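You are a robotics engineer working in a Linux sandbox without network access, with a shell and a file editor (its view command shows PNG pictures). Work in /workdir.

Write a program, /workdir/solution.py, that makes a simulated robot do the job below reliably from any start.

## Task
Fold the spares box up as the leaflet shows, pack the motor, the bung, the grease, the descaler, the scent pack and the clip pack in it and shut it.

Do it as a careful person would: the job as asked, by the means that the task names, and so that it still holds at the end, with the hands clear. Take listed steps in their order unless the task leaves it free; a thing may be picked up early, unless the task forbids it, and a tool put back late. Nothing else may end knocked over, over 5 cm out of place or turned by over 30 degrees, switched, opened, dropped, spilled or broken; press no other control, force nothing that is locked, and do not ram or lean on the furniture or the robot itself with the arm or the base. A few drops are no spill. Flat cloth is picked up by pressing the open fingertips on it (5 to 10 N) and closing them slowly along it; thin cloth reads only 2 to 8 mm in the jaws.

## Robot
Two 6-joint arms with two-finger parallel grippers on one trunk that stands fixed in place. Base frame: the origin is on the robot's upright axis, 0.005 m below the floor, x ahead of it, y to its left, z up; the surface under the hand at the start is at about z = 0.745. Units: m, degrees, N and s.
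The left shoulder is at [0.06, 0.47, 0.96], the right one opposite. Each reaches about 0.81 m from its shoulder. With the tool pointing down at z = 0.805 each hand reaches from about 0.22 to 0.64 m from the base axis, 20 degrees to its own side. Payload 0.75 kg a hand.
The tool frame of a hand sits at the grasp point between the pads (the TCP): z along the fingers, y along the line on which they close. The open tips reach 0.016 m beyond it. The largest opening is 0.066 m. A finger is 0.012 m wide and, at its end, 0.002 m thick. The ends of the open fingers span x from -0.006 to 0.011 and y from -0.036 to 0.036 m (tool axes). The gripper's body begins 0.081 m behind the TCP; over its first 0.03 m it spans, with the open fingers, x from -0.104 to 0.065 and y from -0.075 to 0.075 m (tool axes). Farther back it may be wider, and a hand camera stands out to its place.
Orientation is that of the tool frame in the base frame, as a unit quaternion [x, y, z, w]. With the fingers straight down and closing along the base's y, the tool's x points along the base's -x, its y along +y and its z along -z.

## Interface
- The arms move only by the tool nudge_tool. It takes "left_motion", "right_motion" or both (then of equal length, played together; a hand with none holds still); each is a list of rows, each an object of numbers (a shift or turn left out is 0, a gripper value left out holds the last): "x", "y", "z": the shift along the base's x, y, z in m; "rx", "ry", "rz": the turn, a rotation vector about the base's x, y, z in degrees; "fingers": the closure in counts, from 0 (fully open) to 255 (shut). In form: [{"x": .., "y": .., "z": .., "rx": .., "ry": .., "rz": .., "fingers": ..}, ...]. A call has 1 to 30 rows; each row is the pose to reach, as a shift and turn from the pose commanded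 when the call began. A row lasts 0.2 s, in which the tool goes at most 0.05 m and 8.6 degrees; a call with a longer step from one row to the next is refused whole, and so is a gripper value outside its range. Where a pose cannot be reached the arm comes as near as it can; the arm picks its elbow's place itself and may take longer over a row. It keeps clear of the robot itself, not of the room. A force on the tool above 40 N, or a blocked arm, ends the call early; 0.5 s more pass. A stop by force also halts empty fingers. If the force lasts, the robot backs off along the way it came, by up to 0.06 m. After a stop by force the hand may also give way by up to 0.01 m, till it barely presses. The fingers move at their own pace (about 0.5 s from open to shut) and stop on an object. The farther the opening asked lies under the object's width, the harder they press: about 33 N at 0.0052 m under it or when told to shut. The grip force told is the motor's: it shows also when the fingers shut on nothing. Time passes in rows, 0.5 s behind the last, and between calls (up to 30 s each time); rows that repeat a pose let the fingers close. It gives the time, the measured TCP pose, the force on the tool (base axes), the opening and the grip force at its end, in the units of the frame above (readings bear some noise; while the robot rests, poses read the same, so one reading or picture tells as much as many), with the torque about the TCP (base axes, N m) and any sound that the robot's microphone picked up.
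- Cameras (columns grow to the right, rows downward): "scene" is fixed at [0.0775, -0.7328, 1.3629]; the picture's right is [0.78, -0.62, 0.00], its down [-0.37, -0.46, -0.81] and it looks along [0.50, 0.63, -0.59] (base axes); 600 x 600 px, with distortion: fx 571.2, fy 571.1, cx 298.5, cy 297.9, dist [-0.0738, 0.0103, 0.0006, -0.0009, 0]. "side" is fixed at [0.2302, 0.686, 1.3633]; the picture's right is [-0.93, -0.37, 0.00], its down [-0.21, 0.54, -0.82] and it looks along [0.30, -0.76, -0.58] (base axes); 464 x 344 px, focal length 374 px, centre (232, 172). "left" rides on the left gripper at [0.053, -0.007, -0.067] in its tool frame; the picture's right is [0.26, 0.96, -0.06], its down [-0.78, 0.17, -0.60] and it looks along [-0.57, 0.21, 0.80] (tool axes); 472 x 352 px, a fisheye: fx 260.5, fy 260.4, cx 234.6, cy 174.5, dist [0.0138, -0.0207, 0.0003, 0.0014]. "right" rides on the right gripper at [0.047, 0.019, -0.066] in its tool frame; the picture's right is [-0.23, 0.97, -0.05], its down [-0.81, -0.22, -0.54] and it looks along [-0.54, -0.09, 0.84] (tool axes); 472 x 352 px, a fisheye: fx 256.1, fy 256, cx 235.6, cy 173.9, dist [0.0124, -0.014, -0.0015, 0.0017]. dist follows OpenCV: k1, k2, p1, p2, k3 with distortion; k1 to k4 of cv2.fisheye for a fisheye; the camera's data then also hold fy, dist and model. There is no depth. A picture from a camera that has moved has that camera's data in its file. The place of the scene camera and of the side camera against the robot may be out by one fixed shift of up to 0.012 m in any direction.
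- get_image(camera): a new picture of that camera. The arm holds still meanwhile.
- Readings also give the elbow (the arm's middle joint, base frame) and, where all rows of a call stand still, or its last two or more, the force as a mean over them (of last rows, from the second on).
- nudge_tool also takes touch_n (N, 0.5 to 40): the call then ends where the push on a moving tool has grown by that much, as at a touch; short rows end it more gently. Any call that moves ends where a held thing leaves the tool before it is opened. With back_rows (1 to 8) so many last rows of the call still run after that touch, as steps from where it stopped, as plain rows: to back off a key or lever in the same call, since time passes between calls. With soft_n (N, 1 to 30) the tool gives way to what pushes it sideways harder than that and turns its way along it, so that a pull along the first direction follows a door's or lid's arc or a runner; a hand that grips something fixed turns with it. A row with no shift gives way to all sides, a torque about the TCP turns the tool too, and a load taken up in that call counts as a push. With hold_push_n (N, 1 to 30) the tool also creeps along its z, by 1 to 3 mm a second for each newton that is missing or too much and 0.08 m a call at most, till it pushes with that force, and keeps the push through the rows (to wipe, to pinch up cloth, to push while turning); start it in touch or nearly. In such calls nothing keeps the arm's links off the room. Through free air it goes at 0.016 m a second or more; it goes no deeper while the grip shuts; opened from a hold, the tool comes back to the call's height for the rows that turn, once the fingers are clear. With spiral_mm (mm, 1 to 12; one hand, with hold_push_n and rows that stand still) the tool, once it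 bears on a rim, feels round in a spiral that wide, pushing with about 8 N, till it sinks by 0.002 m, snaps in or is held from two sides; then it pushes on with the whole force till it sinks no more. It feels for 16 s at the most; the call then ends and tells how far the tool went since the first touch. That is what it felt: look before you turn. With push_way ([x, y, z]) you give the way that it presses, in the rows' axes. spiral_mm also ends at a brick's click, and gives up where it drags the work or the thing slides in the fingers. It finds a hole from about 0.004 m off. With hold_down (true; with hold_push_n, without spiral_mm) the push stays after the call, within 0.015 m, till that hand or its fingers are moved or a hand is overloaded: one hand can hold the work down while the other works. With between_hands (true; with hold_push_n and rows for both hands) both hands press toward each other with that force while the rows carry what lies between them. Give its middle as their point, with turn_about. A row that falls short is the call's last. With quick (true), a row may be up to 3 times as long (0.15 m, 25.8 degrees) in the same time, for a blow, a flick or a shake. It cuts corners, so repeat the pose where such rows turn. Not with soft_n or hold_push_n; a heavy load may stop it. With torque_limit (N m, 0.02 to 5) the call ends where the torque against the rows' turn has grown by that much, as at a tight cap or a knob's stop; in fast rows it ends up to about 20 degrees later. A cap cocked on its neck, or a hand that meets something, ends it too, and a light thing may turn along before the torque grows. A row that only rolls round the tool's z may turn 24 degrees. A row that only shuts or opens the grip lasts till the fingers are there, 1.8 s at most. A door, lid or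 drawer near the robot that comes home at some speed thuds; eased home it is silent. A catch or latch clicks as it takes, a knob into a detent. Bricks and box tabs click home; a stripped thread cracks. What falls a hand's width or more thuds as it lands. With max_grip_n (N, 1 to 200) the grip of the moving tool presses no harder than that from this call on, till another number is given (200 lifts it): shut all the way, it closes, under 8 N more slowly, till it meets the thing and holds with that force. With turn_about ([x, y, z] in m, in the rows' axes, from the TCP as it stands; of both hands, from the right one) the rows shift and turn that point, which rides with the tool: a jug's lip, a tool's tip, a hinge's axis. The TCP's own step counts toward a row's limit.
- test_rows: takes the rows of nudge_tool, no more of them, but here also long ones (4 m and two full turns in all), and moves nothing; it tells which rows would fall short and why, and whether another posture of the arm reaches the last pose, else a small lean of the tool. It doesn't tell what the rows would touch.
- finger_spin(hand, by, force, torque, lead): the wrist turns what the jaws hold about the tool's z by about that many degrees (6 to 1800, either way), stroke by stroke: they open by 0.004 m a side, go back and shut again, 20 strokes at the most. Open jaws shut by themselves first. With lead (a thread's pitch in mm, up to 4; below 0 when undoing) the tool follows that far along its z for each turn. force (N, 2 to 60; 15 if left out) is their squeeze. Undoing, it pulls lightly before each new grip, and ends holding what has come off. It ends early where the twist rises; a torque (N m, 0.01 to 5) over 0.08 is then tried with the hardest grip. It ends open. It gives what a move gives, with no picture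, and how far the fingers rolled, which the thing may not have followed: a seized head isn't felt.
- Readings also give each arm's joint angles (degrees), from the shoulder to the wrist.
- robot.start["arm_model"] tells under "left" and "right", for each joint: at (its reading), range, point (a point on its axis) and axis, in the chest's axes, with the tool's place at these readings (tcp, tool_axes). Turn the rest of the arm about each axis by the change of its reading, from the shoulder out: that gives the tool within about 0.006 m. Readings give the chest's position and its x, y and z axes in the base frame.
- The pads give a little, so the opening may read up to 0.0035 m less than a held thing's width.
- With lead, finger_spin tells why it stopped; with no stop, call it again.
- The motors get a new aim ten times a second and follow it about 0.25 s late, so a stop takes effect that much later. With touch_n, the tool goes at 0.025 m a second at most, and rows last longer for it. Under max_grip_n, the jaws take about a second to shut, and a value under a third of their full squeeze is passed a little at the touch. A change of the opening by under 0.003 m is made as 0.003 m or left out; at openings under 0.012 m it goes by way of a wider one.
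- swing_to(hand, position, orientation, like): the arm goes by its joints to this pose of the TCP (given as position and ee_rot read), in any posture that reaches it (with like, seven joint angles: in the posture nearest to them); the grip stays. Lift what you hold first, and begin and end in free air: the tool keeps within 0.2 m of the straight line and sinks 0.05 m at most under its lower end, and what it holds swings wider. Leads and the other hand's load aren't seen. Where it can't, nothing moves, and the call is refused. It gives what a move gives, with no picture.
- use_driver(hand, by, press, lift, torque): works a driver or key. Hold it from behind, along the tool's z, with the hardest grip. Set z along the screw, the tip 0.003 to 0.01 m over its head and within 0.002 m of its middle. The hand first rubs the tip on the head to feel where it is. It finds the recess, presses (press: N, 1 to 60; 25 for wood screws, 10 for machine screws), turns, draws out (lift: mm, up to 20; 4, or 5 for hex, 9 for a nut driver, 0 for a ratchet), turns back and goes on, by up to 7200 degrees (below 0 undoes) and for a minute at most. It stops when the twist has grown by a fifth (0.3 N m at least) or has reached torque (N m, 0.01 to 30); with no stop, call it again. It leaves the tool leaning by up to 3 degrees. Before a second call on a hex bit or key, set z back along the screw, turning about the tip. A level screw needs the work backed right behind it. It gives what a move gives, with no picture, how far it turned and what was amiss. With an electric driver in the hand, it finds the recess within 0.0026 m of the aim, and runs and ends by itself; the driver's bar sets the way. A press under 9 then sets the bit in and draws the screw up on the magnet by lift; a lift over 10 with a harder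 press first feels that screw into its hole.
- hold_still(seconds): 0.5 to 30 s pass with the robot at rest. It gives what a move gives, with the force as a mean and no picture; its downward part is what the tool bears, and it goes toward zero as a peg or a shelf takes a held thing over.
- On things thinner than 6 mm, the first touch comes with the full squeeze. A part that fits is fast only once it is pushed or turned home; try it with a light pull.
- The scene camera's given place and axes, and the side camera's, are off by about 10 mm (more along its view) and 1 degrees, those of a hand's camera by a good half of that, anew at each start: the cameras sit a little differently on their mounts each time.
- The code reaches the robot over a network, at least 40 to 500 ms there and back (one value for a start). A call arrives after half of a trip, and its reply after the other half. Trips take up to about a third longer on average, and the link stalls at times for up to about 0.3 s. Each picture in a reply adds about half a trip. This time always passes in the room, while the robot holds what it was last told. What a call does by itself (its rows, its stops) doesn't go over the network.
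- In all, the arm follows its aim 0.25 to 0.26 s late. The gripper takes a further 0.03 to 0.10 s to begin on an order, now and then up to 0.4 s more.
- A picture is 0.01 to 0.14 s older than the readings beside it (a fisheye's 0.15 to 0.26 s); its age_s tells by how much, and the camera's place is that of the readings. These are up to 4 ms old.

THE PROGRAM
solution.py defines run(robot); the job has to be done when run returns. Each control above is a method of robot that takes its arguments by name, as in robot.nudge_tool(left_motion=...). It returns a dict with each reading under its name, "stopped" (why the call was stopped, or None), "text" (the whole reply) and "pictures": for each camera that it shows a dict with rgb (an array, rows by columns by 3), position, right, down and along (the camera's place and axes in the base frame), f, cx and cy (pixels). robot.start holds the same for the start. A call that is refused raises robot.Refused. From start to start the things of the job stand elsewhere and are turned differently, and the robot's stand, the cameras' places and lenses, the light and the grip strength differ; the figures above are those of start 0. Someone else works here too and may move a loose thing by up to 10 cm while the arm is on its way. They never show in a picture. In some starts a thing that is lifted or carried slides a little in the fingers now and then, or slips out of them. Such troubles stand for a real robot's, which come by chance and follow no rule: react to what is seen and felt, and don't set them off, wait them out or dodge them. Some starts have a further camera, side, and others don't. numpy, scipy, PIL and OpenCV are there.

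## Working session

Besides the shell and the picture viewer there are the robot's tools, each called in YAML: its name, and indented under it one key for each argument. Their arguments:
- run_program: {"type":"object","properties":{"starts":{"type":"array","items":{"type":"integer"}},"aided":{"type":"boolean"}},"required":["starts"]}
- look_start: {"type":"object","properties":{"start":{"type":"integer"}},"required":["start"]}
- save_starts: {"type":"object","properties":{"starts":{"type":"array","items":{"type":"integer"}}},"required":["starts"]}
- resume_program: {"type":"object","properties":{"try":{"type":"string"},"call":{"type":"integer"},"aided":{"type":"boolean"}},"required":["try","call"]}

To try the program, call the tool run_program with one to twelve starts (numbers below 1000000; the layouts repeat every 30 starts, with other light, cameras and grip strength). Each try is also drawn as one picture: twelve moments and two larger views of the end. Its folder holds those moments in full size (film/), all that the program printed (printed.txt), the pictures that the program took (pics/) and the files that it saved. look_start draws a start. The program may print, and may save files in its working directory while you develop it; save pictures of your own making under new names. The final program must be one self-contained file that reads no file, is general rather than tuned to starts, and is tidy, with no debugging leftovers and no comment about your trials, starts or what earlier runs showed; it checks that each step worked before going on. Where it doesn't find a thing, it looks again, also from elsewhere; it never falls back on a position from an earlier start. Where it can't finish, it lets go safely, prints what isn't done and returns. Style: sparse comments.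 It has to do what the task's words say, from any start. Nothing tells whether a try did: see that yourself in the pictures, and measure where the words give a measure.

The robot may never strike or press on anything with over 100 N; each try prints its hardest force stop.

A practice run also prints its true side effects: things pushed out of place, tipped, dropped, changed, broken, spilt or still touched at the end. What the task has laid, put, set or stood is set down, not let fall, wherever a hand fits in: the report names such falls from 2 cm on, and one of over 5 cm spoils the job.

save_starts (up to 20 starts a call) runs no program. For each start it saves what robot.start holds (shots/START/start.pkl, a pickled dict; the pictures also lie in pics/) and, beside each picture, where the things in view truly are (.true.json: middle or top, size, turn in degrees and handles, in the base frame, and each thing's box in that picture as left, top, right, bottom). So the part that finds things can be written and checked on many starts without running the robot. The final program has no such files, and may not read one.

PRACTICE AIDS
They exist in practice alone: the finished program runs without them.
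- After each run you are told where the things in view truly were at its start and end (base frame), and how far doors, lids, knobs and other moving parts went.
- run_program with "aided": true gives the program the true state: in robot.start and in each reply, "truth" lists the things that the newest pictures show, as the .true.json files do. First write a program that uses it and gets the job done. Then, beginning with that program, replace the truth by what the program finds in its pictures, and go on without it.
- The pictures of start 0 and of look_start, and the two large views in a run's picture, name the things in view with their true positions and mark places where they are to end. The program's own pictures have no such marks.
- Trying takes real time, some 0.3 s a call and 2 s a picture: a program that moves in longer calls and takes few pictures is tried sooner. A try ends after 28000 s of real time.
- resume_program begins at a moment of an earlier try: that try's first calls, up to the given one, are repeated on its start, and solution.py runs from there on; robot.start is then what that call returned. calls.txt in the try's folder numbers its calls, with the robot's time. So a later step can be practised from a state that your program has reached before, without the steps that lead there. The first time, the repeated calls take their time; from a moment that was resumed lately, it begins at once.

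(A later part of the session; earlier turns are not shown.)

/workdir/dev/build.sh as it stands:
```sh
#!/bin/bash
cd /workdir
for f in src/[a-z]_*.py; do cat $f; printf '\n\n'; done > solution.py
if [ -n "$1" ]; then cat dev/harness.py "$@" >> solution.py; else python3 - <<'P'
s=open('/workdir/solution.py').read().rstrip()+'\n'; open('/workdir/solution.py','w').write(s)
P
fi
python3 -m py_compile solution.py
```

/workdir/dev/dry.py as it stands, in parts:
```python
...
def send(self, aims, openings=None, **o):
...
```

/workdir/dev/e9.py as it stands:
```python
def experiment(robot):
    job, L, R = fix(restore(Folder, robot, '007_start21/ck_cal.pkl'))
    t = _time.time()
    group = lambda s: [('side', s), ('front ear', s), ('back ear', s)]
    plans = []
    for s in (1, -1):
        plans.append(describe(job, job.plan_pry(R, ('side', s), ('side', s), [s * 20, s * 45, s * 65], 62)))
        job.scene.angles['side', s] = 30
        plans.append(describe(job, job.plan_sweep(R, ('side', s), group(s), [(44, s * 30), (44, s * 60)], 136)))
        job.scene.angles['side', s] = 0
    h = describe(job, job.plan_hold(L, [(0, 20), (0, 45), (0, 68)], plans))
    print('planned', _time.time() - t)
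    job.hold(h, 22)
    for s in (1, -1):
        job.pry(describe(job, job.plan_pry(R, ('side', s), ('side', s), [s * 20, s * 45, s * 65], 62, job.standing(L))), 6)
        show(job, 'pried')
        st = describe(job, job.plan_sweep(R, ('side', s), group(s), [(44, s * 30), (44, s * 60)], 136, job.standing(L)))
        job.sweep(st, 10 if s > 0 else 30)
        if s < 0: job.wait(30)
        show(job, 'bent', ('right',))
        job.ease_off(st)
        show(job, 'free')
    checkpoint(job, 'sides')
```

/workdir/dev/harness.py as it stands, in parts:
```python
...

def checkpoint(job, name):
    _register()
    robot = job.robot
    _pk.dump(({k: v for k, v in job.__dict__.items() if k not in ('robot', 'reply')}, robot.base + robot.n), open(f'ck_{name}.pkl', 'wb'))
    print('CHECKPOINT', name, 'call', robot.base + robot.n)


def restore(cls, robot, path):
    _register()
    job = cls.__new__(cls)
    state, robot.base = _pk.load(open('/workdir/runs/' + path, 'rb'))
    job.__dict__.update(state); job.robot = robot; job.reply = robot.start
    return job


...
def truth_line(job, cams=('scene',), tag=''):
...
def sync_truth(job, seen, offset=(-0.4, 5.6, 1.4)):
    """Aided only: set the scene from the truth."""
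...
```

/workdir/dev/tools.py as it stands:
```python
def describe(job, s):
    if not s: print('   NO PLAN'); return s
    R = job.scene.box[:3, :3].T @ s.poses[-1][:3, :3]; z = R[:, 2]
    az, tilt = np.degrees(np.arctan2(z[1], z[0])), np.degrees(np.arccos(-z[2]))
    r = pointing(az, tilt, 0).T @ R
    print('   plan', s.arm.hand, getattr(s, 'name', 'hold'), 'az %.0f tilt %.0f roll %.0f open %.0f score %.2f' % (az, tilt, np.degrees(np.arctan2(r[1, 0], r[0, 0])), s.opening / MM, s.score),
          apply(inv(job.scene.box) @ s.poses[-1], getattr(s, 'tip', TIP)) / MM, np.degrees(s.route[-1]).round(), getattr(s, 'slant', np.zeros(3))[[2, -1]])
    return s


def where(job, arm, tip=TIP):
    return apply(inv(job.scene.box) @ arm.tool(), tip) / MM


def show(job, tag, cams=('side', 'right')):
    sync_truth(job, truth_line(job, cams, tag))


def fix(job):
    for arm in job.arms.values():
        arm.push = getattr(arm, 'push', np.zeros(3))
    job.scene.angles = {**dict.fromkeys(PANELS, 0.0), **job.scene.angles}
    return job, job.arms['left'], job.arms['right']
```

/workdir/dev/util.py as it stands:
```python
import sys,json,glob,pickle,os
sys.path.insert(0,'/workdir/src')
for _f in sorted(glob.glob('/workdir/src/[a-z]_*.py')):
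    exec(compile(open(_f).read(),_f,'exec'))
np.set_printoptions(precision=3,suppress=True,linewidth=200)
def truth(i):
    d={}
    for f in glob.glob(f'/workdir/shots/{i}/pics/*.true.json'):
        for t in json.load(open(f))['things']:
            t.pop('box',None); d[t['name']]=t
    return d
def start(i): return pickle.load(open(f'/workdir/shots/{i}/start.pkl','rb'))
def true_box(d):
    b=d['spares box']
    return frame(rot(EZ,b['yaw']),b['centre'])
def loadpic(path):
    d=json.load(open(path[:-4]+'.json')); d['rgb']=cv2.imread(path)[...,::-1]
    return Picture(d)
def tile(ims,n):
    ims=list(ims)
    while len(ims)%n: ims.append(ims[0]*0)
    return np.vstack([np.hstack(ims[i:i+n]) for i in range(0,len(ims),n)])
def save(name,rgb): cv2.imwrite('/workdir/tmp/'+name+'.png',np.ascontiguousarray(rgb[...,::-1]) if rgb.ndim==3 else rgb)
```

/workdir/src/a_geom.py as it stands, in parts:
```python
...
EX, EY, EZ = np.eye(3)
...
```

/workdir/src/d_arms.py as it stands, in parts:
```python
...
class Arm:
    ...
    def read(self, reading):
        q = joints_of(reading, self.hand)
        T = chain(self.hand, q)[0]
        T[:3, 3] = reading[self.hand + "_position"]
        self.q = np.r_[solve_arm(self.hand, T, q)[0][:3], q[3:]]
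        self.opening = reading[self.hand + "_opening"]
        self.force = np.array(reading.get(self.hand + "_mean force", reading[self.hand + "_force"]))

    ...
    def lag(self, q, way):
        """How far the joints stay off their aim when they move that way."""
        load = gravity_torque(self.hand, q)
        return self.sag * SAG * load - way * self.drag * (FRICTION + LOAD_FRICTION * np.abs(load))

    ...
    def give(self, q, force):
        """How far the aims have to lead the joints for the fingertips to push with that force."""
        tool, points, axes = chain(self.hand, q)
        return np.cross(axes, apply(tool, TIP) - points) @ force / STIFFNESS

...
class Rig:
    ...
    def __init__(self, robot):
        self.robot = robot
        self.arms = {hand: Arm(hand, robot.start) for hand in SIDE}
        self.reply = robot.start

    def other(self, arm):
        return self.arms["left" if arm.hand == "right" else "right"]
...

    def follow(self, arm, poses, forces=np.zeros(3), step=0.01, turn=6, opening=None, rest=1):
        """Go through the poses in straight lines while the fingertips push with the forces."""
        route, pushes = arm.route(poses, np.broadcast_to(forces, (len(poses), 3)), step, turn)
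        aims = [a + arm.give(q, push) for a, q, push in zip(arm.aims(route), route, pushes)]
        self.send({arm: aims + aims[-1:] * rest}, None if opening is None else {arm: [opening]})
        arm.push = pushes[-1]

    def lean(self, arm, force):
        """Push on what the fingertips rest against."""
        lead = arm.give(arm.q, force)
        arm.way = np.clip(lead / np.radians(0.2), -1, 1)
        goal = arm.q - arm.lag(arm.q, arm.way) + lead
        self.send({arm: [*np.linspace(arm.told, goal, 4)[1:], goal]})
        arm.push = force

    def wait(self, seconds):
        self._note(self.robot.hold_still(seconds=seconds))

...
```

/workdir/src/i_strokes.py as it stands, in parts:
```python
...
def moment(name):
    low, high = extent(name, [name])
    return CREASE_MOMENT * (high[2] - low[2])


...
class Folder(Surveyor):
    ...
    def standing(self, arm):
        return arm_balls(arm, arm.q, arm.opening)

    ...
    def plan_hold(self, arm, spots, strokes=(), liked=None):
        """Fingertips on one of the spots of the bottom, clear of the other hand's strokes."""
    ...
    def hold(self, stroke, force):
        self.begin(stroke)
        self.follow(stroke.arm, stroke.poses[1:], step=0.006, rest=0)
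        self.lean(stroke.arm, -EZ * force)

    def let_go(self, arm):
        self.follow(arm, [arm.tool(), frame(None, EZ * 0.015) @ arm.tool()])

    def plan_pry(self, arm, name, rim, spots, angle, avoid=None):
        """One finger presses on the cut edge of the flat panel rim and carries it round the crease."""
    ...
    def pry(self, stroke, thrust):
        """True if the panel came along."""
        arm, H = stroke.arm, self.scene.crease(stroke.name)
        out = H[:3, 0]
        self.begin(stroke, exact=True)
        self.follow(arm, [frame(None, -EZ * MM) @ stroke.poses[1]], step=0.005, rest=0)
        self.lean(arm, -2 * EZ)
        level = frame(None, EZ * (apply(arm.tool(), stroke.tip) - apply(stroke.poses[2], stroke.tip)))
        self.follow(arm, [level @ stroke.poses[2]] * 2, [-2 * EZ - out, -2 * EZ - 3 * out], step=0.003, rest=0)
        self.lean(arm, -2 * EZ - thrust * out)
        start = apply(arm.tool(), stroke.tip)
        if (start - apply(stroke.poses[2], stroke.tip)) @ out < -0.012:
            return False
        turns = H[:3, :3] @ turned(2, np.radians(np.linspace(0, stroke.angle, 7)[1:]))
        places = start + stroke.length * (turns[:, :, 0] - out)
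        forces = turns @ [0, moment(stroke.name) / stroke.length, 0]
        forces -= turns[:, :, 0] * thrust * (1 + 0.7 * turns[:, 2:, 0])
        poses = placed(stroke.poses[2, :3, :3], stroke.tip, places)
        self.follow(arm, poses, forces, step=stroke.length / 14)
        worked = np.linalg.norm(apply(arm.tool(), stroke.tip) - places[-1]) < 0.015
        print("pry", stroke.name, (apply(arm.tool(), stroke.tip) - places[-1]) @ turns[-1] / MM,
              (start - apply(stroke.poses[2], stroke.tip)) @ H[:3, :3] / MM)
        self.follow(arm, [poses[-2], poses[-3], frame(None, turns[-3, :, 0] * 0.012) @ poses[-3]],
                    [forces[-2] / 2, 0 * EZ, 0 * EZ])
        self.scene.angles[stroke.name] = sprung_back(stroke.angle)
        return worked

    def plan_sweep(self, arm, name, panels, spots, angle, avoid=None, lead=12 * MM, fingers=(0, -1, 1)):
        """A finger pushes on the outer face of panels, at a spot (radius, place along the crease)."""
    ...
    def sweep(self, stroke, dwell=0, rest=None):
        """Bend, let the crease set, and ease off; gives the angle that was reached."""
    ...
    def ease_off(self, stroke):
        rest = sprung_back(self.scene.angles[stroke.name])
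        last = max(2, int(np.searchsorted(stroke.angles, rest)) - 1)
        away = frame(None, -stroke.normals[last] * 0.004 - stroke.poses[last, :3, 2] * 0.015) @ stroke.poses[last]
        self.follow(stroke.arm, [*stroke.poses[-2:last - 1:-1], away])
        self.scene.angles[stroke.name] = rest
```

resume_program:
  try: "007_start21"
  call: 51
  aided: true

```text
start 21: the program ran to its end; ended at 303 s after 85 calls; force stops 0; side effects: spares is still touched; picture: runs/015_start21/film.png
truly, at the start (base frame, m): spares box middle [0.398, 0.012, 0.747], turned -2.0 degrees; motor middle [0.555, 0.48, 0.76], turned 17.0 degrees; spares box inside top [0.398, 0.013, 0.748], turned -2.0 degrees; bung middle [0.4, 0.423, 0.756], turned 64.0 degrees; grease middle [0.532, -0.232, 0.756], turned 166.0 degrees; descaler middle [0.581, 0.314, 0.757], turned 69.0 degrees; scent pack middle [0.711, -0.208, 0.758], turned 161.0 degrees; clip pack middle [0.424, -0.312, 0.754], turned -153.0 degrees; spares box wall top middle [0.392, -0.124, 0.747], turned to -0.0 degrees (shut 90.0, open 0.0); spares box front wall middle [0.393, -0.096, 0.747], turned to -0.0 degrees (shut 90.0, open 0.0); spares box left front ear middle [0.277, -0.091, 0.747], turned to -0.0 degrees (shut 90.0, open 0.0); spares box inner wall middle [0.391, -0.153, 0.747], turned to -0.0 degrees (shut 90.0, open 0.0); spares box left side middle [0.28, 0.016, 0.747], turned to -0.0 degrees (shut 90.0, open 0.0); spares box left back ear middle [0.285, 0.123, 0.747], turned to 0.0 degrees (shut 90.0, open 0.0); spares box left lid wing middle [0.299, 0.228, 0.747], turned to 0.0 degrees (shut 90.0, open 0.0); spares box right front ear middle [0.51, -0.1, 0.747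], turned to -0.0 degrees (shut 90.0, open 0.0)
truly, at the end (base frame, m): spares box middle [0.385, 0.006, 0.747], turned -7.0 degrees; motor middle [0.555, 0.48, 0.76], turned 17.0 degrees; spares box inside top [0.386, 0.008, 0.748], turned -7.0 degrees; bung middle [0.4, 0.423, 0.756], turned 64.0 degrees; grease middle [0.532, -0.232, 0.756], turned 166.0 degrees; descaler middle [0.581, 0.314, 0.757], turned 69.0 degrees; scent pack middle [0.711, -0.208, 0.758], turned 161.0 degrees; clip pack middle [0.424, -0.312, 0.754], turned -153.0 degrees; spares box right side middle [0.502, -0.008, 0.747], turned to 0.1 degrees (shut 90.0, open 0.0); spares box back wall middle [0.399, 0.113, 0.747], turned to 0.0 degrees (shut 90.0, open 0.0); spares box left back ear middle [0.283, 0.127, 0.747], turned to 0.0 degrees (shut 90.0, open 0.0); spares box right front ear middle [0.488, -0.115, 0.747], turned to 0.0 degrees (shut 90.0, open 0.0); spares box left side middle [0.269, 0.021, 0.747], turned to 0.1 degrees (shut 90.0, open 0.0); spares box right back ear middle [0.515, 0.098, 0.747], turned to 0.0 degrees (shut 90.0, open 0.0); spares box lid middle [0.412, 0.214, 0.747], turned to -0.0 degrees (shut 90.0, open 0.0); spares box front wall middle [0.372, -0.1, 0.747], turned to 0.0 degrees (shut 90.0, open 0.0)
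truly, parts that move: spares box wall top turns from 90 (shut) to 0 (open) degrees: -0 at the start, -0 to -0 on the way, -0 at the end; spares box front wall turns from 90 (shut) to 0 (open) degrees: -0 at the start, -0 to -0 on the way, 0 at the end; spares box left front ear turns from 90 (shut) to 0 (open) degrees: -0 at the start, -0 to -0 on the way, -0 at the end; spares box inner wall turns from 90 (shut) to 0 (open) degrees: -0 at the start, -0 to -0 on the way, -0 at the end; spares box left side turns from 90 (shut) to 0 (open) degrees: -0 at the start, -0 to 0.1 on the way, 0.1 at the end; spares box left back ear turns from 90 (shut) to 0 (open) degrees: 0 at the start, 0 to 0 on the way, 0 at the end; spares box left lid wing turns from 90 (shut) to 0 (open) degrees: 0 at the start, 0 to 0 on the way, 0 at the end; spares box right front ear turns from 90 (shut) to 0 (open) degrees: -0 at the start, -0 to -0 on the way, 0 at the end
[-1.4,5.6,1.4]),1,0) Rside=15
off #86 box (([-1.4,5.6,1.4]),1,0) 
98 30 -165 9
   air [148.8 -30.9  11.7] [ 0.1 -0.5  1.8] [ 9.8  7.5 -4.6] [-1. -1.  1.  1. -1.  1.]
   down [150.8 -29.   -0.1] [ 0.9  1.2 -6.6] [-8.  -5.7  5.2] [ 0.   1.   0.9 -0.7  0.5  0. ]
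   edge [142.5 -29.5   0.3] [-2.6  0.8 -1.1] [13.   6.2 -2.8] [ 1. -1.  1.  1. -1. -1.]
   lean [140.2 -30.9   0.6] [-6.4  4.  -2.8] [ 7.3 -7.8  5.3] [ 1.   1.   1.   1.   1.  -0.7]
   5 [137.  -35.1   4.5] [-6.6  4.   5.3] [24.2  2.2 -5.1] [ 1. -1.  1.  1. -1.  1.]
      #98 box (([-4.4,3.6,1.4]),-1,0) Rside=5
   10 [136.4 -35.6   8.4] [-6.7  4.1  6.2] [21.7  1.3 -5.4] [ 1. -1.  1.  1. -1.  1.]
      #100 box (([-4.4,3.6,1.4]),-1,0) Rside=9
   15 [135.  -36.7  11.8] [-6.5  4.5  5.3] [23.4  2.9 -4.9] [ 1. -1.  1.  1. -1.  1.]
      #102 box (([-5.4,3.6,1.4]),-1,0) Rside=13
off #104 box (([-6.4,2.6,1.4]),-2,0) 
85 30 -165 6
   air [150.2 -29.5  12.3] [-1.  -0.9  3.7] [ 9.9  6.7 -4.7] [ 1. -1.  1. -1. -1.  1.]
   down [149.8 -29.   -0.1] [ 1.   1.3 -8.6] [-0.9  0.5  5.9] [ 0.   1.   0.9 -0.5  0.9  0. ]
   edge [143.3 -30.7   0.1] [-3.4  0.2  0.5] [10.   2.6 -3.1] [ 1. -1.  1.  1. -1.  1.]
   lean [142.9 -30.8   0.4] [-4.4  2.9 -6. ] [ 8.7 -4.   5. ] [ 1.   1.   1.   0.7  1.  -0.4]
   5 [141.7 -31.8   4.3] [-5.5  1.5  5.3] [14.6  0.2 -5.8] [ 1. -1.  1.  1. -1.  1.]
      #112 box (([-0.4,5.6,1.4]),1,0) Rside=5
   10 [141.5 -32.    9.1] [-5.5  2.   6.3] [19.2  3.  -6.5] [ 1. -1.  1.  1. -1.  1.]
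      #114 box (([-0.4,5.6,1.4]),1,0) Rside=10
   15 [140.3 -32.7  11.7] [-6.2  1.1  6.4] [19.   3.4 -6.5] [ 1. -1.  1.  1. -1.  1.]
      #116 box (([-1.4,4.6,1.4]),1,0) Rside=13
off #118 box (([-1.4,4.6,1.4]),1,0) 
98 30 15 6
   air [151.2 -29.4  12.7] [-0.4 -0.2  2.9] [11.1  7.9 -3.8] [ 1. -1.  1. -1. -1. -1.]
   down [151.5 -27.8   0.1] [-0.1  0.  -7.9] [5.6 4.1 5.6] [ 0.   1.   0.9 -0.6  0.5 -0. ]
   edge [141.9 -30.6   0.6] [-2.6  1.1 -1.4] [14.3  6.7 -4.5] [ 1. -1.  1.  1. -1. -1.]
   lean [141.3 -30.7   0.8] [-4.8  2.5 -4.7] [ 6.9 -5.   5.3] [1.  1.  1.  0.8 1.  0.5]
   5 [140.8 -32.2   5.3] [-4.4  3.1  4.3] [17.5  1.1 -4.6] [ 1. -1.  1.  1. -1.  1.]
      #130 box (([-1.4,5.6,1.4]),0,0) Rside=5
   10 [140.2 -32.3   9. ] [-5.3  2.2  7.3] [16.1  1.8 -7. ] [ 1. -1.  1.  1. -1.  1.]
      #132 box (([-1.4,5.6,1.4]),0,0) Rside=9
   15 [139.3 -32.5  13. ] [-4.2  3.9  6.7] [17.6  2.3 -7.4] [ 1. -1.  1.  1. -1. -1.]
      #134 box (([-2.4,5.6,1.4]),0,0) Rside=14
off #136 box (([-2.4,4.6,1.4]),0,0) 
real time 203
```

```bash
cd /workdir && head -24 runs/015_start21/printed.txt | cut -c1-110; python3 - <<'E'
exec(open('/workdir/dev/util.py').read())
log=pickle.load(open('/workdir/runs/014_start21/log.pkl','rb'))
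for i,(name,kw,r) in enumerate(log):
    if i in (11,):
        print(i,name,r['right_position'], r['time_s']-log[i-1][2]['time_s']); print(np.array([list(x.values()) for x in kw['right_motion']])*[1000,1000,1000,1,1,1])
E
```

```text
CHECKPOINT held call 54
98 30 -165 6
   air [150.4 -30.3  12. ] [-0.5  0.2 -3.1] [-7.8 -7.5  1.8] [ 1.  1. -1. -1.  1.  1.]
   down [150.7 -28.8  -0.2] [ 0.9  1.1 -6.7] [-4.9 -3.5  4.9] [ 0.   1.   0.9 -0.7  0.6  0. ]
   edge [141.7 -30.1   0.5] [-3.5 -0.1  0.5] [14.5  6.7 -2. ] [ 1. -1.  1.  1. -1. -1.]
   lean [141.2 -29.8   0.4] [-5.6  1.2 -5. ] [11.4 -0.3  5. ] [ 1.   1.   1.   0.7  1.  -0.5]
   5 [140.2 -31.6   3.4] [-5.6  1.1  5.8] [19.8  4.6 -5.5] [ 1. -1.  1. -1. -1.  1.]
      #63 box (([-2.4,6.2,1.4]),0,0) Rside=3
   10 [138.5 -32.9   7. ] [-6.4  0.7  8.7] [18.2  0.7 -6.2] [ 1. -1.  1.  1. -1.  1.]
      #65 box (([-3.4,6.2,1.4]),0,0) Rside=7
   15 [137.2 -33.4  11.8] [-5.8  1.5  7.5] [21.3  5.1 -5.8] [ 1. -1.  1.  1. -1.  1.]
      #67 box (([-3.4,5.2,1.4]),0,0) Rside=13
off #69 box (([-3.4,5.2,1.4]),0,0) 
82 48 10 6
   air [150.5 -29.8  12. ] [-0.6 -1.5  3.8] [ 7.9  6.8 -6.5] [-1. -1.  1.  1.  1. -1.]
   down [152.2 -29.6   0.5] [-1.1 -1.2 -6.9] [-0.7  0.   6.5] [ 0.   1.   0.9 -0.6 -0.4 -0. ]
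   edge [142.5 -29.7   0.9] [-1.   2.8 -0. ] [ 9.5  1.9 -4.1] [ 1. -1.  1.  1. -1. -1.]
   lean [142.  -29.4   0.9] [-4.4  2.6 -6.3] [ 5.2 -4.9  5.2] [ 1.   1.   1.  -1.   1.   0.5]
   5 [142.1 -29.6   4.6] [-1.1  6.6  3.5] [14.2 -0.4 -6.6] [ 1. -1.  1.  1. -1.  1.]
      #80 box (([-1.4,5.6,1.4]),1,0) Rside=4
   10 [141.4 -29.6  10.2] [-2.1  5.8  2.7] [16.4  2.  -7.6] [ 1. -1.  1.  1. -1. -1.]
      #82 box (([-1.4,5.6,1.4]),1,0) Rside=10
   15 [140.1 -30.2  14.1] [-2.4  5.5 -0.1] [17.6  1.7 -7.4] [ 1. -1.  1.  1. -1.  1.]
      #84 box (([-1.4,5.6,1.4]),1,0) Rside=15
11 nudge_tool [0.4379, -0.0402, 0.7992] 4.800000000000011
[[  2.061   4.474  22.774   0.95   -1.362   0.157]
 [  0.402   6.461  27.596   1.11   -1.298   0.106]
 [ -1.274   8.436  32.428   1.273  -1.234   0.056]
 [ -3.978   8.863  34.199   1.149  -1.063   0.263]
 [ -6.675   9.282  35.977   1.025  -0.892   0.471]
 [ -9.365   9.693  37.762   0.9    -0.722   0.679]
 [-11.872   9.586  39.289   0.776  -0.583   0.794]
 [-14.373   9.476  40.823   0.65   -0.444   0.91 ]
 [-16.868   9.362  42.366   0.525  -0.306   1.025]
 [-18.312   8.948  43.712   0.476  -0.378   0.922]
 [-20.444   8.301  45.001   0.361  -0.283   0.93 ]
 [-22.572   7.657  46.3     0.246  -0.188   0.938]
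 [-24.222   6.502  47.346   0.152  -0.146   0.831]
 [-26.162   6.082  48.88    0.287   0.082   0.578]
 [-27.809   4.945  49.941   0.192   0.124   0.471]
 [-28.924   3.366  50.759   0.125   0.109   0.253]
 [-30.042   1.802  51.586   0.059   0.093   0.036]
 [-31.164   0.252  52.42   -0.007   0.077  -0.181]
 [-31.164   0.252  52.42   -0.007   0.077  -0.181]]
```

```bash
cd /workdir && python3 - <<'E'
p='src/i_strokes.py'; s=open(p).read()
s=s.replace('''        self.lean(arm, -2 * EZ)
''','''        self.lean(arm, -3 * EZ)
''')
s=s.replace('''[-2 * EZ - out, -2 * EZ - 3 * out], step=0.003, rest=0)
        self.lean(arm, -2 * EZ - thrust * out)''','''[-3 * EZ - 2 * out, -3 * EZ - 4 * out], step=0.003, rest=0)
        self.lean(arm, -2 * EZ - thrust * out)''')
s=s.replace("np.radians(np.linspace(0, stroke.angle, 7)[1:]))","np.radians(np.r_[1, 2, 4, 7, np.linspace(10, stroke.angle, 6)]))")
s=s.replace("        forces = turns @ [0, moment(stroke.name) / stroke.length, 0]\n","        forces = turns[:, :, 1] * moment(stroke.name) / stroke.length\n        forces[:4] -= np.outer([6, 4, 2, 1], EZ) * forces[0, 2] / 2.3\n")
open(p,'w').write(s)
E
sed -i 's/job.standing(L))), 6)/job.standing(L))), 9)/; s/\[s \* 20, s \* 45, s \* 65\]/[s * 0, s * 20, s * 40]/g' dev/e9.py; dev/build.sh dev/tools.py dev/e9.py; python3 dev/dry.py 007_start21 51 | cut -c1-150 | head -5
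```

```text
   plan right ('side', 1) az 98 tilt 30 roll -165 open 66 score -1.13 [116.6 -40.   44.9] [ 38.  50.  64.  34.  51. 120.] [0. 0.]
   plan right ('side', 1) az 102 tilt 50 roll 15 open 66 score -1.42 [ 63.6 -60.   34.3] [  33.   44.   90.   72.   47. -103.] [0.7 0. ]
   plan right ('side', -1) az -49 tilt 10 roll -135 open 66 score -0.07 [-116.6   -0.    44.9] [ 66.  51.  57.  -7.  75. -16.] [0. 0.]
   plan right ('side', -1) az 93 tilt 60 roll -15 open 66 score -1.82 [-64.2 -60.   34.9] [ 38.  38. 111. -71. -47.  19.] [1. 0.]
   plan left hold az -102 tilt 40 roll -165 open 0 score -1.09 [-0.9 41.8  5.7] [-38.  47.  88. -54.  46. -52.] [0. 0.]
```

resume_program:
  try: "007_start21"
  call: 51
  aided: true

```text
start 21: the program ran to its end; ended at 238 s after 34 calls; force stops 0; side effects: spares is still touched; spares left side is still touched; picture: runs/016_start21/film.png
truly, at the start (base frame, m): spares box middle [0.398, 0.012, 0.747], turned -2.0 degrees; motor middle [0.555, 0.48, 0.76], turned 17.0 degrees; spares box inside top [0.398, 0.013, 0.748], turned -2.0 degrees; bung middle [0.4, 0.423, 0.756], turned 64.0 degrees; grease middle [0.532, -0.232, 0.756], turned 166.0 degrees; descaler middle [0.581, 0.314, 0.757], turned 69.0 degrees; scent pack middle [0.711, -0.208, 0.758], turned 161.0 degrees; clip pack middle [0.424, -0.312, 0.754], turned -153.0 degrees; spares box wall top middle [0.392, -0.124, 0.747], turned to -0.0 degrees (shut 90.0, open 0.0); spares box front wall middle [0.393, -0.096, 0.747], turned to -0.0 degrees (shut 90.0, open 0.0); spares box left front ear middle [0.277, -0.091, 0.747], turned to -0.0 degrees (shut 90.0, open 0.0); spares box inner wall middle [0.391, -0.153, 0.747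], turned to -0.0 degrees (shut 90.0, open 0.0); spares box left side middle [0.28, 0.016, 0.747], turned to -0.0 degrees (shut 90.0, open 0.0); spares box left back ear middle [0.285, 0.123, 0.747], turned to 0.0 degrees (shut 90.0, open 0.0); spares box left lid wing middle [0.299, 0.228, 0.747], turned to 0.0 degrees (shut 90.0, open 0.0); spares box right front ear middle [0.51, -0.1, 0.747], turned to -0.0 degrees (shut 90.0, open 0.0)
truly, at the end (base frame, m): spares box middle [0.404, 0.013, 0.747], turned -3.0 degrees; motor middle [0.555, 0.48, 0.76], turned 17.0 degrees; bung middle [0.4, 0.423, 0.756], turned 64.0 degrees; grease middle [0.532, -0.232, 0.756], turned 166.0 degrees; descaler middle [0.581, 0.314, 0.757], turned 69.0 degrees; scent pack middle [0.711, -0.208, 0.758], turned 161.0 degrees; clip pack middle [0.424, -0.312, 0.754], turned -153.0 degrees; spares box left side middle [0.287, 0.019, 0.747], turned to 1.0 degrees (shut 90.0, open 0.0); spares box back wall middle [0.41, 0.12, 0.747], turned to 0.0 degrees (shut 90.0, open 0.0); spares box left front ear middle [0.282, -0.088, 0.747], turned to 0.0 degrees (shut 90.0, open 0.0); spares box right side middle [0.5, 0.007, 0.772], turned to 81.0 degrees (shut 90.0, open 0.0); spares box right back ear middle [0.506, 0.114, 0.772], turned to -1.0 degrees (shut 90.0, open 0.0); spares box left back ear middle [0.293, 0.126, 0.747], turned to 0.0 degrees (shut 90.0, open 0.0); spares box front wall middle [0.398, -0.094, 0.747], turned to 0.1 degrees (shut 90.0, open 0.0); spares box lid middle [0.416, 0.222, 0.747], turned to -0.0 degrees (shut 90.0, open 0.0); spares box wall top middle [0.397, -0.123, 0.747], turned to 0.0 degrees (shut 90.0, open 0.0)
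truly, parts that move: spares box wall top turns from 90 (shut) to 0 (open) degrees: -0 at the start, -0 to -0 on the way, 0 at the end; spares box front wall turns from 90 (shut) to 0 (open) degrees: -0 at the start, -0 to 0.1 on the way, 0.1 at the end; spares box left front ear turns from 90 (shut) to 0 (open) degrees: -0 at the start, -0 to -0 on the way, 0 at the end; spares box inner wall turns from 90 (shut) to 0 (open) degrees: -0 at the start, -0 to -0 on the way, -0 at the end; spares box left side turns from 90 (shut) to 0 (open) degrees: -0 at the start, -0 to 1 on the way, 1 at the end; spares box left back ear turns from 90 (shut) to 0 (open) degrees: 0 at the start, 0 to 0 on the way, 0 at the end; spares box left lid wing turns from 90 (shut) to 0 (open) degrees: 0 at the start, 0 to 0 on the way, 0 at the end; spares box right front ear turns from 90 (shut) to 0 (open) degrees: -0 at the start, -4.2 to -0 on the way, -1 at the end
   plan right ('side', 1) az 98 tilt 30 roll -165 open 66 score -1.13 [116.6 -40.   44.9] [ 38.  50.  64.  34.  51. 120.] [0. 0.]
   plan right ('side', 1) az 102 tilt 50 roll 15 open 66 score -1.42 [ 63.6 -60.   34.3] [  33.   44.   90.   72.   47. -103.] [0.7 0. ]
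   plan right ('side', -1) az -49 tilt 10 roll -135 open 66 score -0.07 [-116.6   -0.    44.9] [ 66.  51.  57.  -7.  75. -16.] [0. 0.]
   plan right ('side', -1) az 93 tilt 60 roll -15 open 66 score -1.82 [-64.2 -60.   34.9] [ 38.  38. 111. -71. -47.  19.] [1. 0.]
   plan left hold az -102 tilt 40 roll -165 open 0 score -1.09 [-0.9 41.8  5.7] [-38.  47.  88. -54.  46. -52.] [0. 0.]
planned 1.8476097583770752
   plan right ('side', 1) az 98 tilt 30 roll -165 open 66 score -1.13 [116.6 -40.   44.9] [ 38.  50.  64.  34.  51. 120.] [0. 0.]
pry ('side', 1) [-4.   6.5  5.9] [-1.9  1.3  2.2]
pried #66 box (([-7.4,4.2,1.4]),-3,0) Rside=28
   plan right ('side', 1) az 106 tilt 50 roll -150 open 66 score -0.83 [ 63.8 -60.   34.5] [33. 42. 93. 74. 46. 90.] [0.5 0. ]
sweep ('side', 1) 132 [-1.8  0.2 -1.9]
sweep ('side', 1) 134 [-2.2  0.3 -2.3]
bent #71 box (([-0.4,4.6,1.4]),1,0) RBear=-4 RFear=-4 Rside=137
free #74 box (([-0.4,5.6,1.4]),1,0) RBear=-1 RFear=-1 Rside=81
   plan right ('side', -1) az -45 tilt 10 roll -135 open 66 score -0.67 [-116.6    0.    44.9] [ 66.  52.  55.  -7.  76. -16.] [0. 0.]
pried #85 box (([12.6,9.6,1.4]),4,0) Lside=1 RBear=-1 Rside=81
   NO PLAN
Traceback (most recent call last):
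  File "solution.py", line 1134, in run
    experiment(r)
    ~~~~~~~~~~^^^
  File "solution.py", line 1232, in experiment
    job.sweep(st, 10 if s > 0 else 30)
    ~~~~~~~~~^^^^^^^^^^^^^^^^^^^^^^^^^
  File "solution.py", line 1075, in sweep
    arm, angles = stroke.arm, stroke.angles
                  ^^^^^^^^^^
AttributeError: 'NoneType' object has no attribute 'arm'

real time 109
```

```bash
cd /workdir && python3 - <<'E'
p='src/d_arms.py'; s=open(p).read()
a=s.index('    def follow('); b=s.index('    def wait')
s=s[:a]+'''    def _push(self, arm, aims, pushes, opening=None):
        """Play one arm's aims; a hand that braces the work pushes back by as much."""
        motions = {arm: aims}
        if self.brace and self.brace[0] is not arm:
            holder, told = self.brace
            motions[holder] = [told - holder.give(holder.q, push * [1, 1, 0]) for push in pushes]
        self.send(motions, None if opening is None else {arm: [opening]})
        arm.push = pushes[-1]

    def follow(self, arm, poses, forces=np.zeros(3), step=0.01, turn=6, opening=None, rest=1):
        """Go through the poses in straight lines while the fingertips push with the forces."""
        route, pushes = arm.route(poses, np.broadcast_to(forces, (len(poses), 3)), step, turn)
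        aims = [a + arm.give(q, push) for a, q, push in zip(arm.aims(route), route, pushes)]
        self._push(arm, aims + aims[-1:] * rest, pushes + pushes[-1:] * rest, opening)

    def lean(self, arm, force):
        """Push on what the fingertips rest against."""
        lead = arm.give(arm.q, force)
        arm.way = np.clip(lead / np.radians(0.2), -1, 1)
        goal = arm.q - arm.lag(arm.q, arm.way) + lead
        ramp = np.array([[0.35], [0.7], [1], [1]])
        self._push(arm, arm.told + ramp * (goal - arm.told), arm.push + ramp * (force - arm.push))

'''+s[b:]
s=s.replace('''        self.reply = robot.start
''','''        self.reply = robot.start
        self.brace = None
''')
open(p,'w').write(s)
p='src/i_strokes.py'; s=open(p).read()
s=s.replace('''        self.lean(stroke.arm, -EZ * force)
''','''        self.lean(stroke.arm, -EZ * force)
        self.brace = stroke.arm, stroke.arm.told
''')
s=s.replace('''    def let_go(self, arm):
''','''    def let_go(self, arm):
        self.brace = None
''')
s=s.replace("@ out < -0.012:","@ out < -0.02:")
open(p,'w').write(s)
p='dev/tools.py'; s=open(p).read()
s=s.replace('''    sync_truth(job, truth_line(job, cams, tag))
''','''    sync_truth(job, truth_line(job, cams, tag))
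    checkpoint(job, job.robot.base + job.robot.n, True)
''').replace("    job.scene.angles = {**dict","    job.brace = getattr(job, 'brace', None)\n    job.scene.angles = {**dict")
open(p,'w').write(s)
p='dev/harness.py'; s=open(p).read()
s=s.replace("def checkpoint(job, name):","def checkpoint(job, name, quiet=False):").replace("    print('CHECKPOINT'","    if not quiet: print('CHECKPOINT'")
open(p,'w').write(s)
E
cat > dev/e9.py <<'E'
def experiment(robot):
    job, L, R = fix(restore(Folder, robot, '007_start21/ck_cal.pkl'))
    group = lambda s: [('side', s), ('front ear', s), ('back ear', s)]
    plans = []
    for s in (1, -1):
        plans.append(job.plan_pry(R, ('side', s), ('side', s), [s * 0, s * 20, s * 40], 62))
        job.scene.angles['side', s] = 30
        plans.append(job.plan_sweep(R, ('side', s), group(s), [(44, s * 30), (44, s * 60)], 136))
        job.scene.angles['side', s] = 0
    job.hold(describe(job, job.plan_hold(L, [(0, 20), (0, 45), (0, 68)], plans)), 22)
    for s in (1, -1):
        job.pry(describe(job, job.plan_pry(R, ('side', s), ('side', s), [s * 0, s * 20, s * 40], 62, job.standing(L))), 9)
        show(job, 'pried')
        st = describe(job, job.plan_sweep(R, ('side', s), group(s), [(44, s * 30), (44, s * 60)], 136, job.standing(L)))
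        job.sweep(st, 0 if s > 0 else 30)
        if s < 0: job.wait(30)
        else:
            job.follow(R, st.poses[-1:], st.normals[-1] * 9)
        show(job, 'bent', ('right',))
        job.ease_off(st)
        show(job, 'free')
    for s, a in ((1, 120), (-1, 155)):
        n = ('front ear', s)
        st = describe(job, job.plan_sweep(R, n, [n], [(40, -s * 128), (32, -s * 128)], a, job.standing(L)))
        job.sweep(st)
        show(job, 'bent', ('right',))
        job.ease_off(st)
        show(job, 'free')
E
dev/build.sh dev/tools.py dev/e9.py; python3 dev/dry.py 007_start21 51 | cut -c1-150 | tail -12
```

```text
bent #59 box None 
free #61 box None 
   plan right ('front ear', 1) az 114 tilt 20 roll 30 open 66 score -0.13 [ 68.5 -68.9  42.4] [ 41.  45.  71.  24.  57. -51.] [0.  0.1]
  !! posture right -0.58 [ 33.8  44.9  68.   24.5  61.8 -57.8]
sweep ('front ear', 1) 120 [ 0.6  0.9 -0.1]
bent #62 box None 
free #64 box None 
   plan right ('front ear', -1) az 106 tilt 10 roll 15 open 66 score -0.14 [-80.7 -51.7  39.7] [ 53.  39.  82.  12.  51. -41.] [0.2 0.1]
sweep ('front ear', -1) 155 [-0.9  0.5 -0.2]
bent #65 box None 
free #67 box None 
real time 4
```

resume_program:
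  try: "007_start21"
  call: 51
  aided: true

```text
start 21: the program ran to its end; ended at 185 s after 15 calls; force stops 1, the hardest at 43 N; side effects: none; picture: runs/017_start21/film.png
truly, at the start (base frame, m): spares box middle [0.398, 0.012, 0.747], turned -2.0 degrees; motor middle [0.555, 0.48, 0.76], turned 17.0 degrees; spares box inside top [0.398, 0.013, 0.748], turned -2.0 degrees; bung middle [0.4, 0.423, 0.756], turned 64.0 degrees; grease middle [0.532, -0.232, 0.756], turned 166.0 degrees; descaler middle [0.581, 0.314, 0.757], turned 69.0 degrees; scent pack middle [0.711, -0.208, 0.758], turned 161.0 degrees; clip pack middle [0.424, -0.312, 0.754], turned -153.0 degrees; spares box wall top middle [0.392, -0.124, 0.747], turned to -0.0 degrees (shut 90.0, open 0.0); spares box front wall middle [0.393, -0.096, 0.747], turned to -0.0 degrees (shut 90.0, open 0.0); spares box left front ear middle [0.277, -0.091, 0.747], turned to -0.0 degrees (shut 90.0, open 0.0); spares box inner wall middle [0.391, -0.153, 0.747], turned to -0.0 degrees (shut 90.0, open 0.0); spares box left side middle [0.28, 0.016, 0.747], turned to -0.0 degrees (shut 90.0, open 0.0); spares box left back ear middle [0.285, 0.123, 0.747], turned to 0.0 degrees (shut 90.0, open 0.0); spares box left lid wing middle [0.299, 0.228, 0.747], turned to 0.0 degrees (shut 90.0, open 0.0); spares box right front ear middle [0.51, -0.1, 0.747], turned to -0.0 degrees (shut 90.0, open 0.0)
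truly, at the end (base frame, m): spares box middle [0.398, 0.013, 0.747], turned -5.0 degrees; motor middle [0.555, 0.48, 0.76], turned 17.0 degrees; spares box inside top [0.398, 0.015, 0.748], turned -5.0 degrees; bung middle [0.4, 0.423, 0.756], turned 64.0 degrees; grease middle [0.532, -0.232, 0.756], turned 166.0 degrees; descaler middle [0.581, 0.314, 0.757], turned 69.0 degrees; scent pack middle [0.711, -0.208, 0.758], turned 161.0 degrees; clip pack middle [0.424, -0.312, 0.754], turned -153.0 degrees; spares box left side middle [0.281, 0.023, 0.747], turned to 0.0 degrees (shut 90.0, open 0.0); spares box back wall middle [0.407, 0.12, 0.747], turned to -0.0 degrees (shut 90.0, open 0.0); spares box right front ear middle [0.506, -0.103, 0.749], turned to 0.0 degrees (shut 90.0, open 0.0); spares box right side middle [0.514, 0.004, 0.749], turned to 4.1 degrees (shut 90.0, open 0.0); spares box left back ear middle [0.29, 0.129, 0.747], turned to 0.0 degrees (shut 90.0, open 0.0); spares box front wall middle [0.389, -0.094, 0.747], turned to 0.0 degrees (shut 90.0, open 0.0); spares box left front ear middle [0.272, -0.084, 0.747], turned to 0.0 degrees (shut 90.0, open 0.0); spares box wall top middle [0.387, -0.122, 0.747], turned to -0.0 degrees (shut 90.0, open 0.0)
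truly, parts that move: spares box wall top turns from 90 (shut) to 0 (open) degrees: -0 at the start, -0 to -0 on the way, -0 at the end; spares box front wall turns from 90 (shut) to 0 (open) degrees: -0 at the start, -0 to -0 on the way, 0 at the end; spares box left front ear turns from 90 (shut) to 0 (open) degrees: -0 at the start, -0 to -0 on the way, 0 at the end; spares box inner wall turns from 90 (shut) to 0 (open) degrees: -0 at the start, -0 to -0 on the way, -0 at the end; spares box left side turns from 90 (shut) to 0 (open) degrees: -0 at the start, -0 to -0 on the way, 0 at the end; spares box left back ear turns from 90 (shut) to 0 (open) degrees: 0 at the start, 0 to 0 on the way, 0 at the end; spares box left lid wing turns from 90 (shut) to 0 (open) degrees: 0 at the start, 0 to 0 on the way, 0 at the end; spares box right front ear turns from 90 (shut) to 0 (open) degrees: -0 at the start, -0 to -0 on the way, 0 at the end
   plan left hold az -102 tilt 40 roll -165 open 0 score -1.09 [-0.9 41.8  5.7] [-38.  47.  88. -54.  46. -52.] [0. 0.]
   plan right ('side', 1) az 98 tilt 30 roll -165 open 66 score -1.13 [116.6 -40.   44.9] [ 38.  50.  64.  34.  51. 120.] [0. 0.]
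STOP stopped in row 9 (left hand): the force on the tool passed its limit at 43 N (the readings are from after the stop); the commanded pose is now the measured one []
pry ('side', 1) [-16.1 -27.2  -1.6] [-1.3  1.1  0.8]
pried #66 box (([-0.4,7.2,1.4]),-2,0) Rside=4
   NO PLAN
Traceback (most recent call last):
  File "solution.py", line 1145, in run
    experiment(r)
    ~~~~~~~~~~^^^
  File "solution.py", line 1242, in experiment
    job.sweep(st, 0 if s > 0 else 30)
    ~~~~~~~~~^^^^^^^^^^^^^^^^^^^^^^^^
  File "solution.py", line 1086, in sweep
    arm, angles = stroke.arm, stroke.angles
                  ^^^^^^^^^^
AttributeError: 'NoneType' object has no attribute 'arm'

real time 43
```

```bash
cd /workdir && python3 - <<'E'
exec(open('/workdir/dev/util.py').read())
log=pickle.load(open('/workdir/runs/017_start21/log.pkl','rb'))
for i,(name,kw,r) in enumerate(log):
    if name=='nudge_tool': print(i,r['left_position'],r['left_force'],r['right_position'],r['right_force'], [l for l in r['text'].splitlines() if not l.startswith(('left_','right_','time','chest'))])
E
```

```text
1 [0.3934, 0.0621, 0.7698] [-5.0, 5.1, 4.0] [0.3444, -0.4121, 0.9783] [0.6, 0.6, -4.1] ["left joints allow a turn about the tool's z of: [230.0, -120.0]"]
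2 [0.3955, 0.0627, 0.7571] [-5.6, 3.2, 3.2] [0.3444, -0.4121, 0.9783] [0.5, 0.7, -3.6] ["left joints allow a turn about the tool's z of: [220.0, -120.0]"]
3 [0.3962, 0.0624, 0.7566] [0.4, 1.7, 27.3] [0.3444, -0.4121, 0.9783] [1.0, 1.1, -4.4] ["left joints allow a turn about the tool's z of: [220.0, -120.0]"]
4 [0.3963, 0.0624, 0.7566] [0.4, 0.5, 27.3] [0.5173, -0.0354, 0.784] [-9.7, -8.2, 2.4] ["right joints allow a turn about the tool's z of: [50.0, -290.0]"]
5 [0.3963, 0.0624, 0.7566] [-0.3, 1.0, 27.3] [0.5195, -0.033, 0.7838] [-11.5, -8.4, 2.2] ["right joints allow a turn about the tool's z of: [50.0, -290.0]"]
6 [0.3963, 0.0623, 0.7566] [-0.2, 0.1, 27.9] [0.5159, -0.0357, 0.7821] [13.4, 7.9, -4.7] ["right joints allow a turn about the tool's z of: [50.0, -290.0]"]
7 [0.3963, 0.0623, 0.7566] [0.3, -0.4, 27.3] [0.5175, -0.034, 0.7836] [-11.1, -8.6, 2.2] ["right joints allow a turn about the tool's z of: [50.0, -290.0]"]
8 [0.3964, 0.0623, 0.7566] [0.6, 1.2, 28.3] [0.52, -0.0324, 0.7717] [-2.5, -0.6, 3.7] ["left joints allow a turn about the tool's z of: [220.0, -120.0]", "right joints allow a turn about the tool's z of: [50.0, -290.0]"]
9 [0.3964, 0.0623, 0.7566] [0.0, 0.5, 26.7] [0.5196, -0.0327, 0.7705] [-0.6, -0.2, 6.2] ["left joints allow a turn about the tool's z of: [220.0, -120.0]", "right joints allow a turn about the tool's z of: [50.0, -290.0]"]
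10 [0.3962, 0.0619, 0.7566] [-7.4, 0.9, 30.1] [0.5092, -0.0348, 0.771] [18.4, 8.3, -3.2] ["left joints allow a turn about the tool's z of: [220.0, -120.0]", "right joints allow a turn about the tool's z of: [50.0, -290.0]"]
11 [0.3961, 0.0613, 0.7568] [-14.2, 0.8, 33.6] [0.5088, -0.0355, 0.7707] [19.4, 0.5, 3.9] ["left joints allow a turn about the tool's z of: [220.0, -120.0]", "right joints allow a turn about the tool's z of: [50.0, -290.0]"]
12 [0.401, 0.0627, 0.7575] [3.2, -1.7, -1.1] [0.4983, -0.0335, 0.7897] [-8.3, -4.5, 1.8] ["left joints allow a turn about the tool's z of: [220.0, -120.0]", "right joints allow a turn about the tool's z of: [50.0, -290.0]", 'stops so far: 1, the hardest at 43 N', 'stopped in row 9 (left hand): the force on the tool passed its limit at 43 N (the readings are from after the stop); the commanded pose is now the measured one']
13 [0.3546, 0.0395, 0.757] [-4.9, 4.7, 3.2] [0.5915, -0.0637, 0.8024] [-14.7, -8.2, 1.8] ["left joints allow a turn about the tool's z of: [220.0, -120.0]", "right joints allow a turn about the tool's z of: [50.0, -300.0]", 'stops so far: 1, the hardest at 43 N']
```

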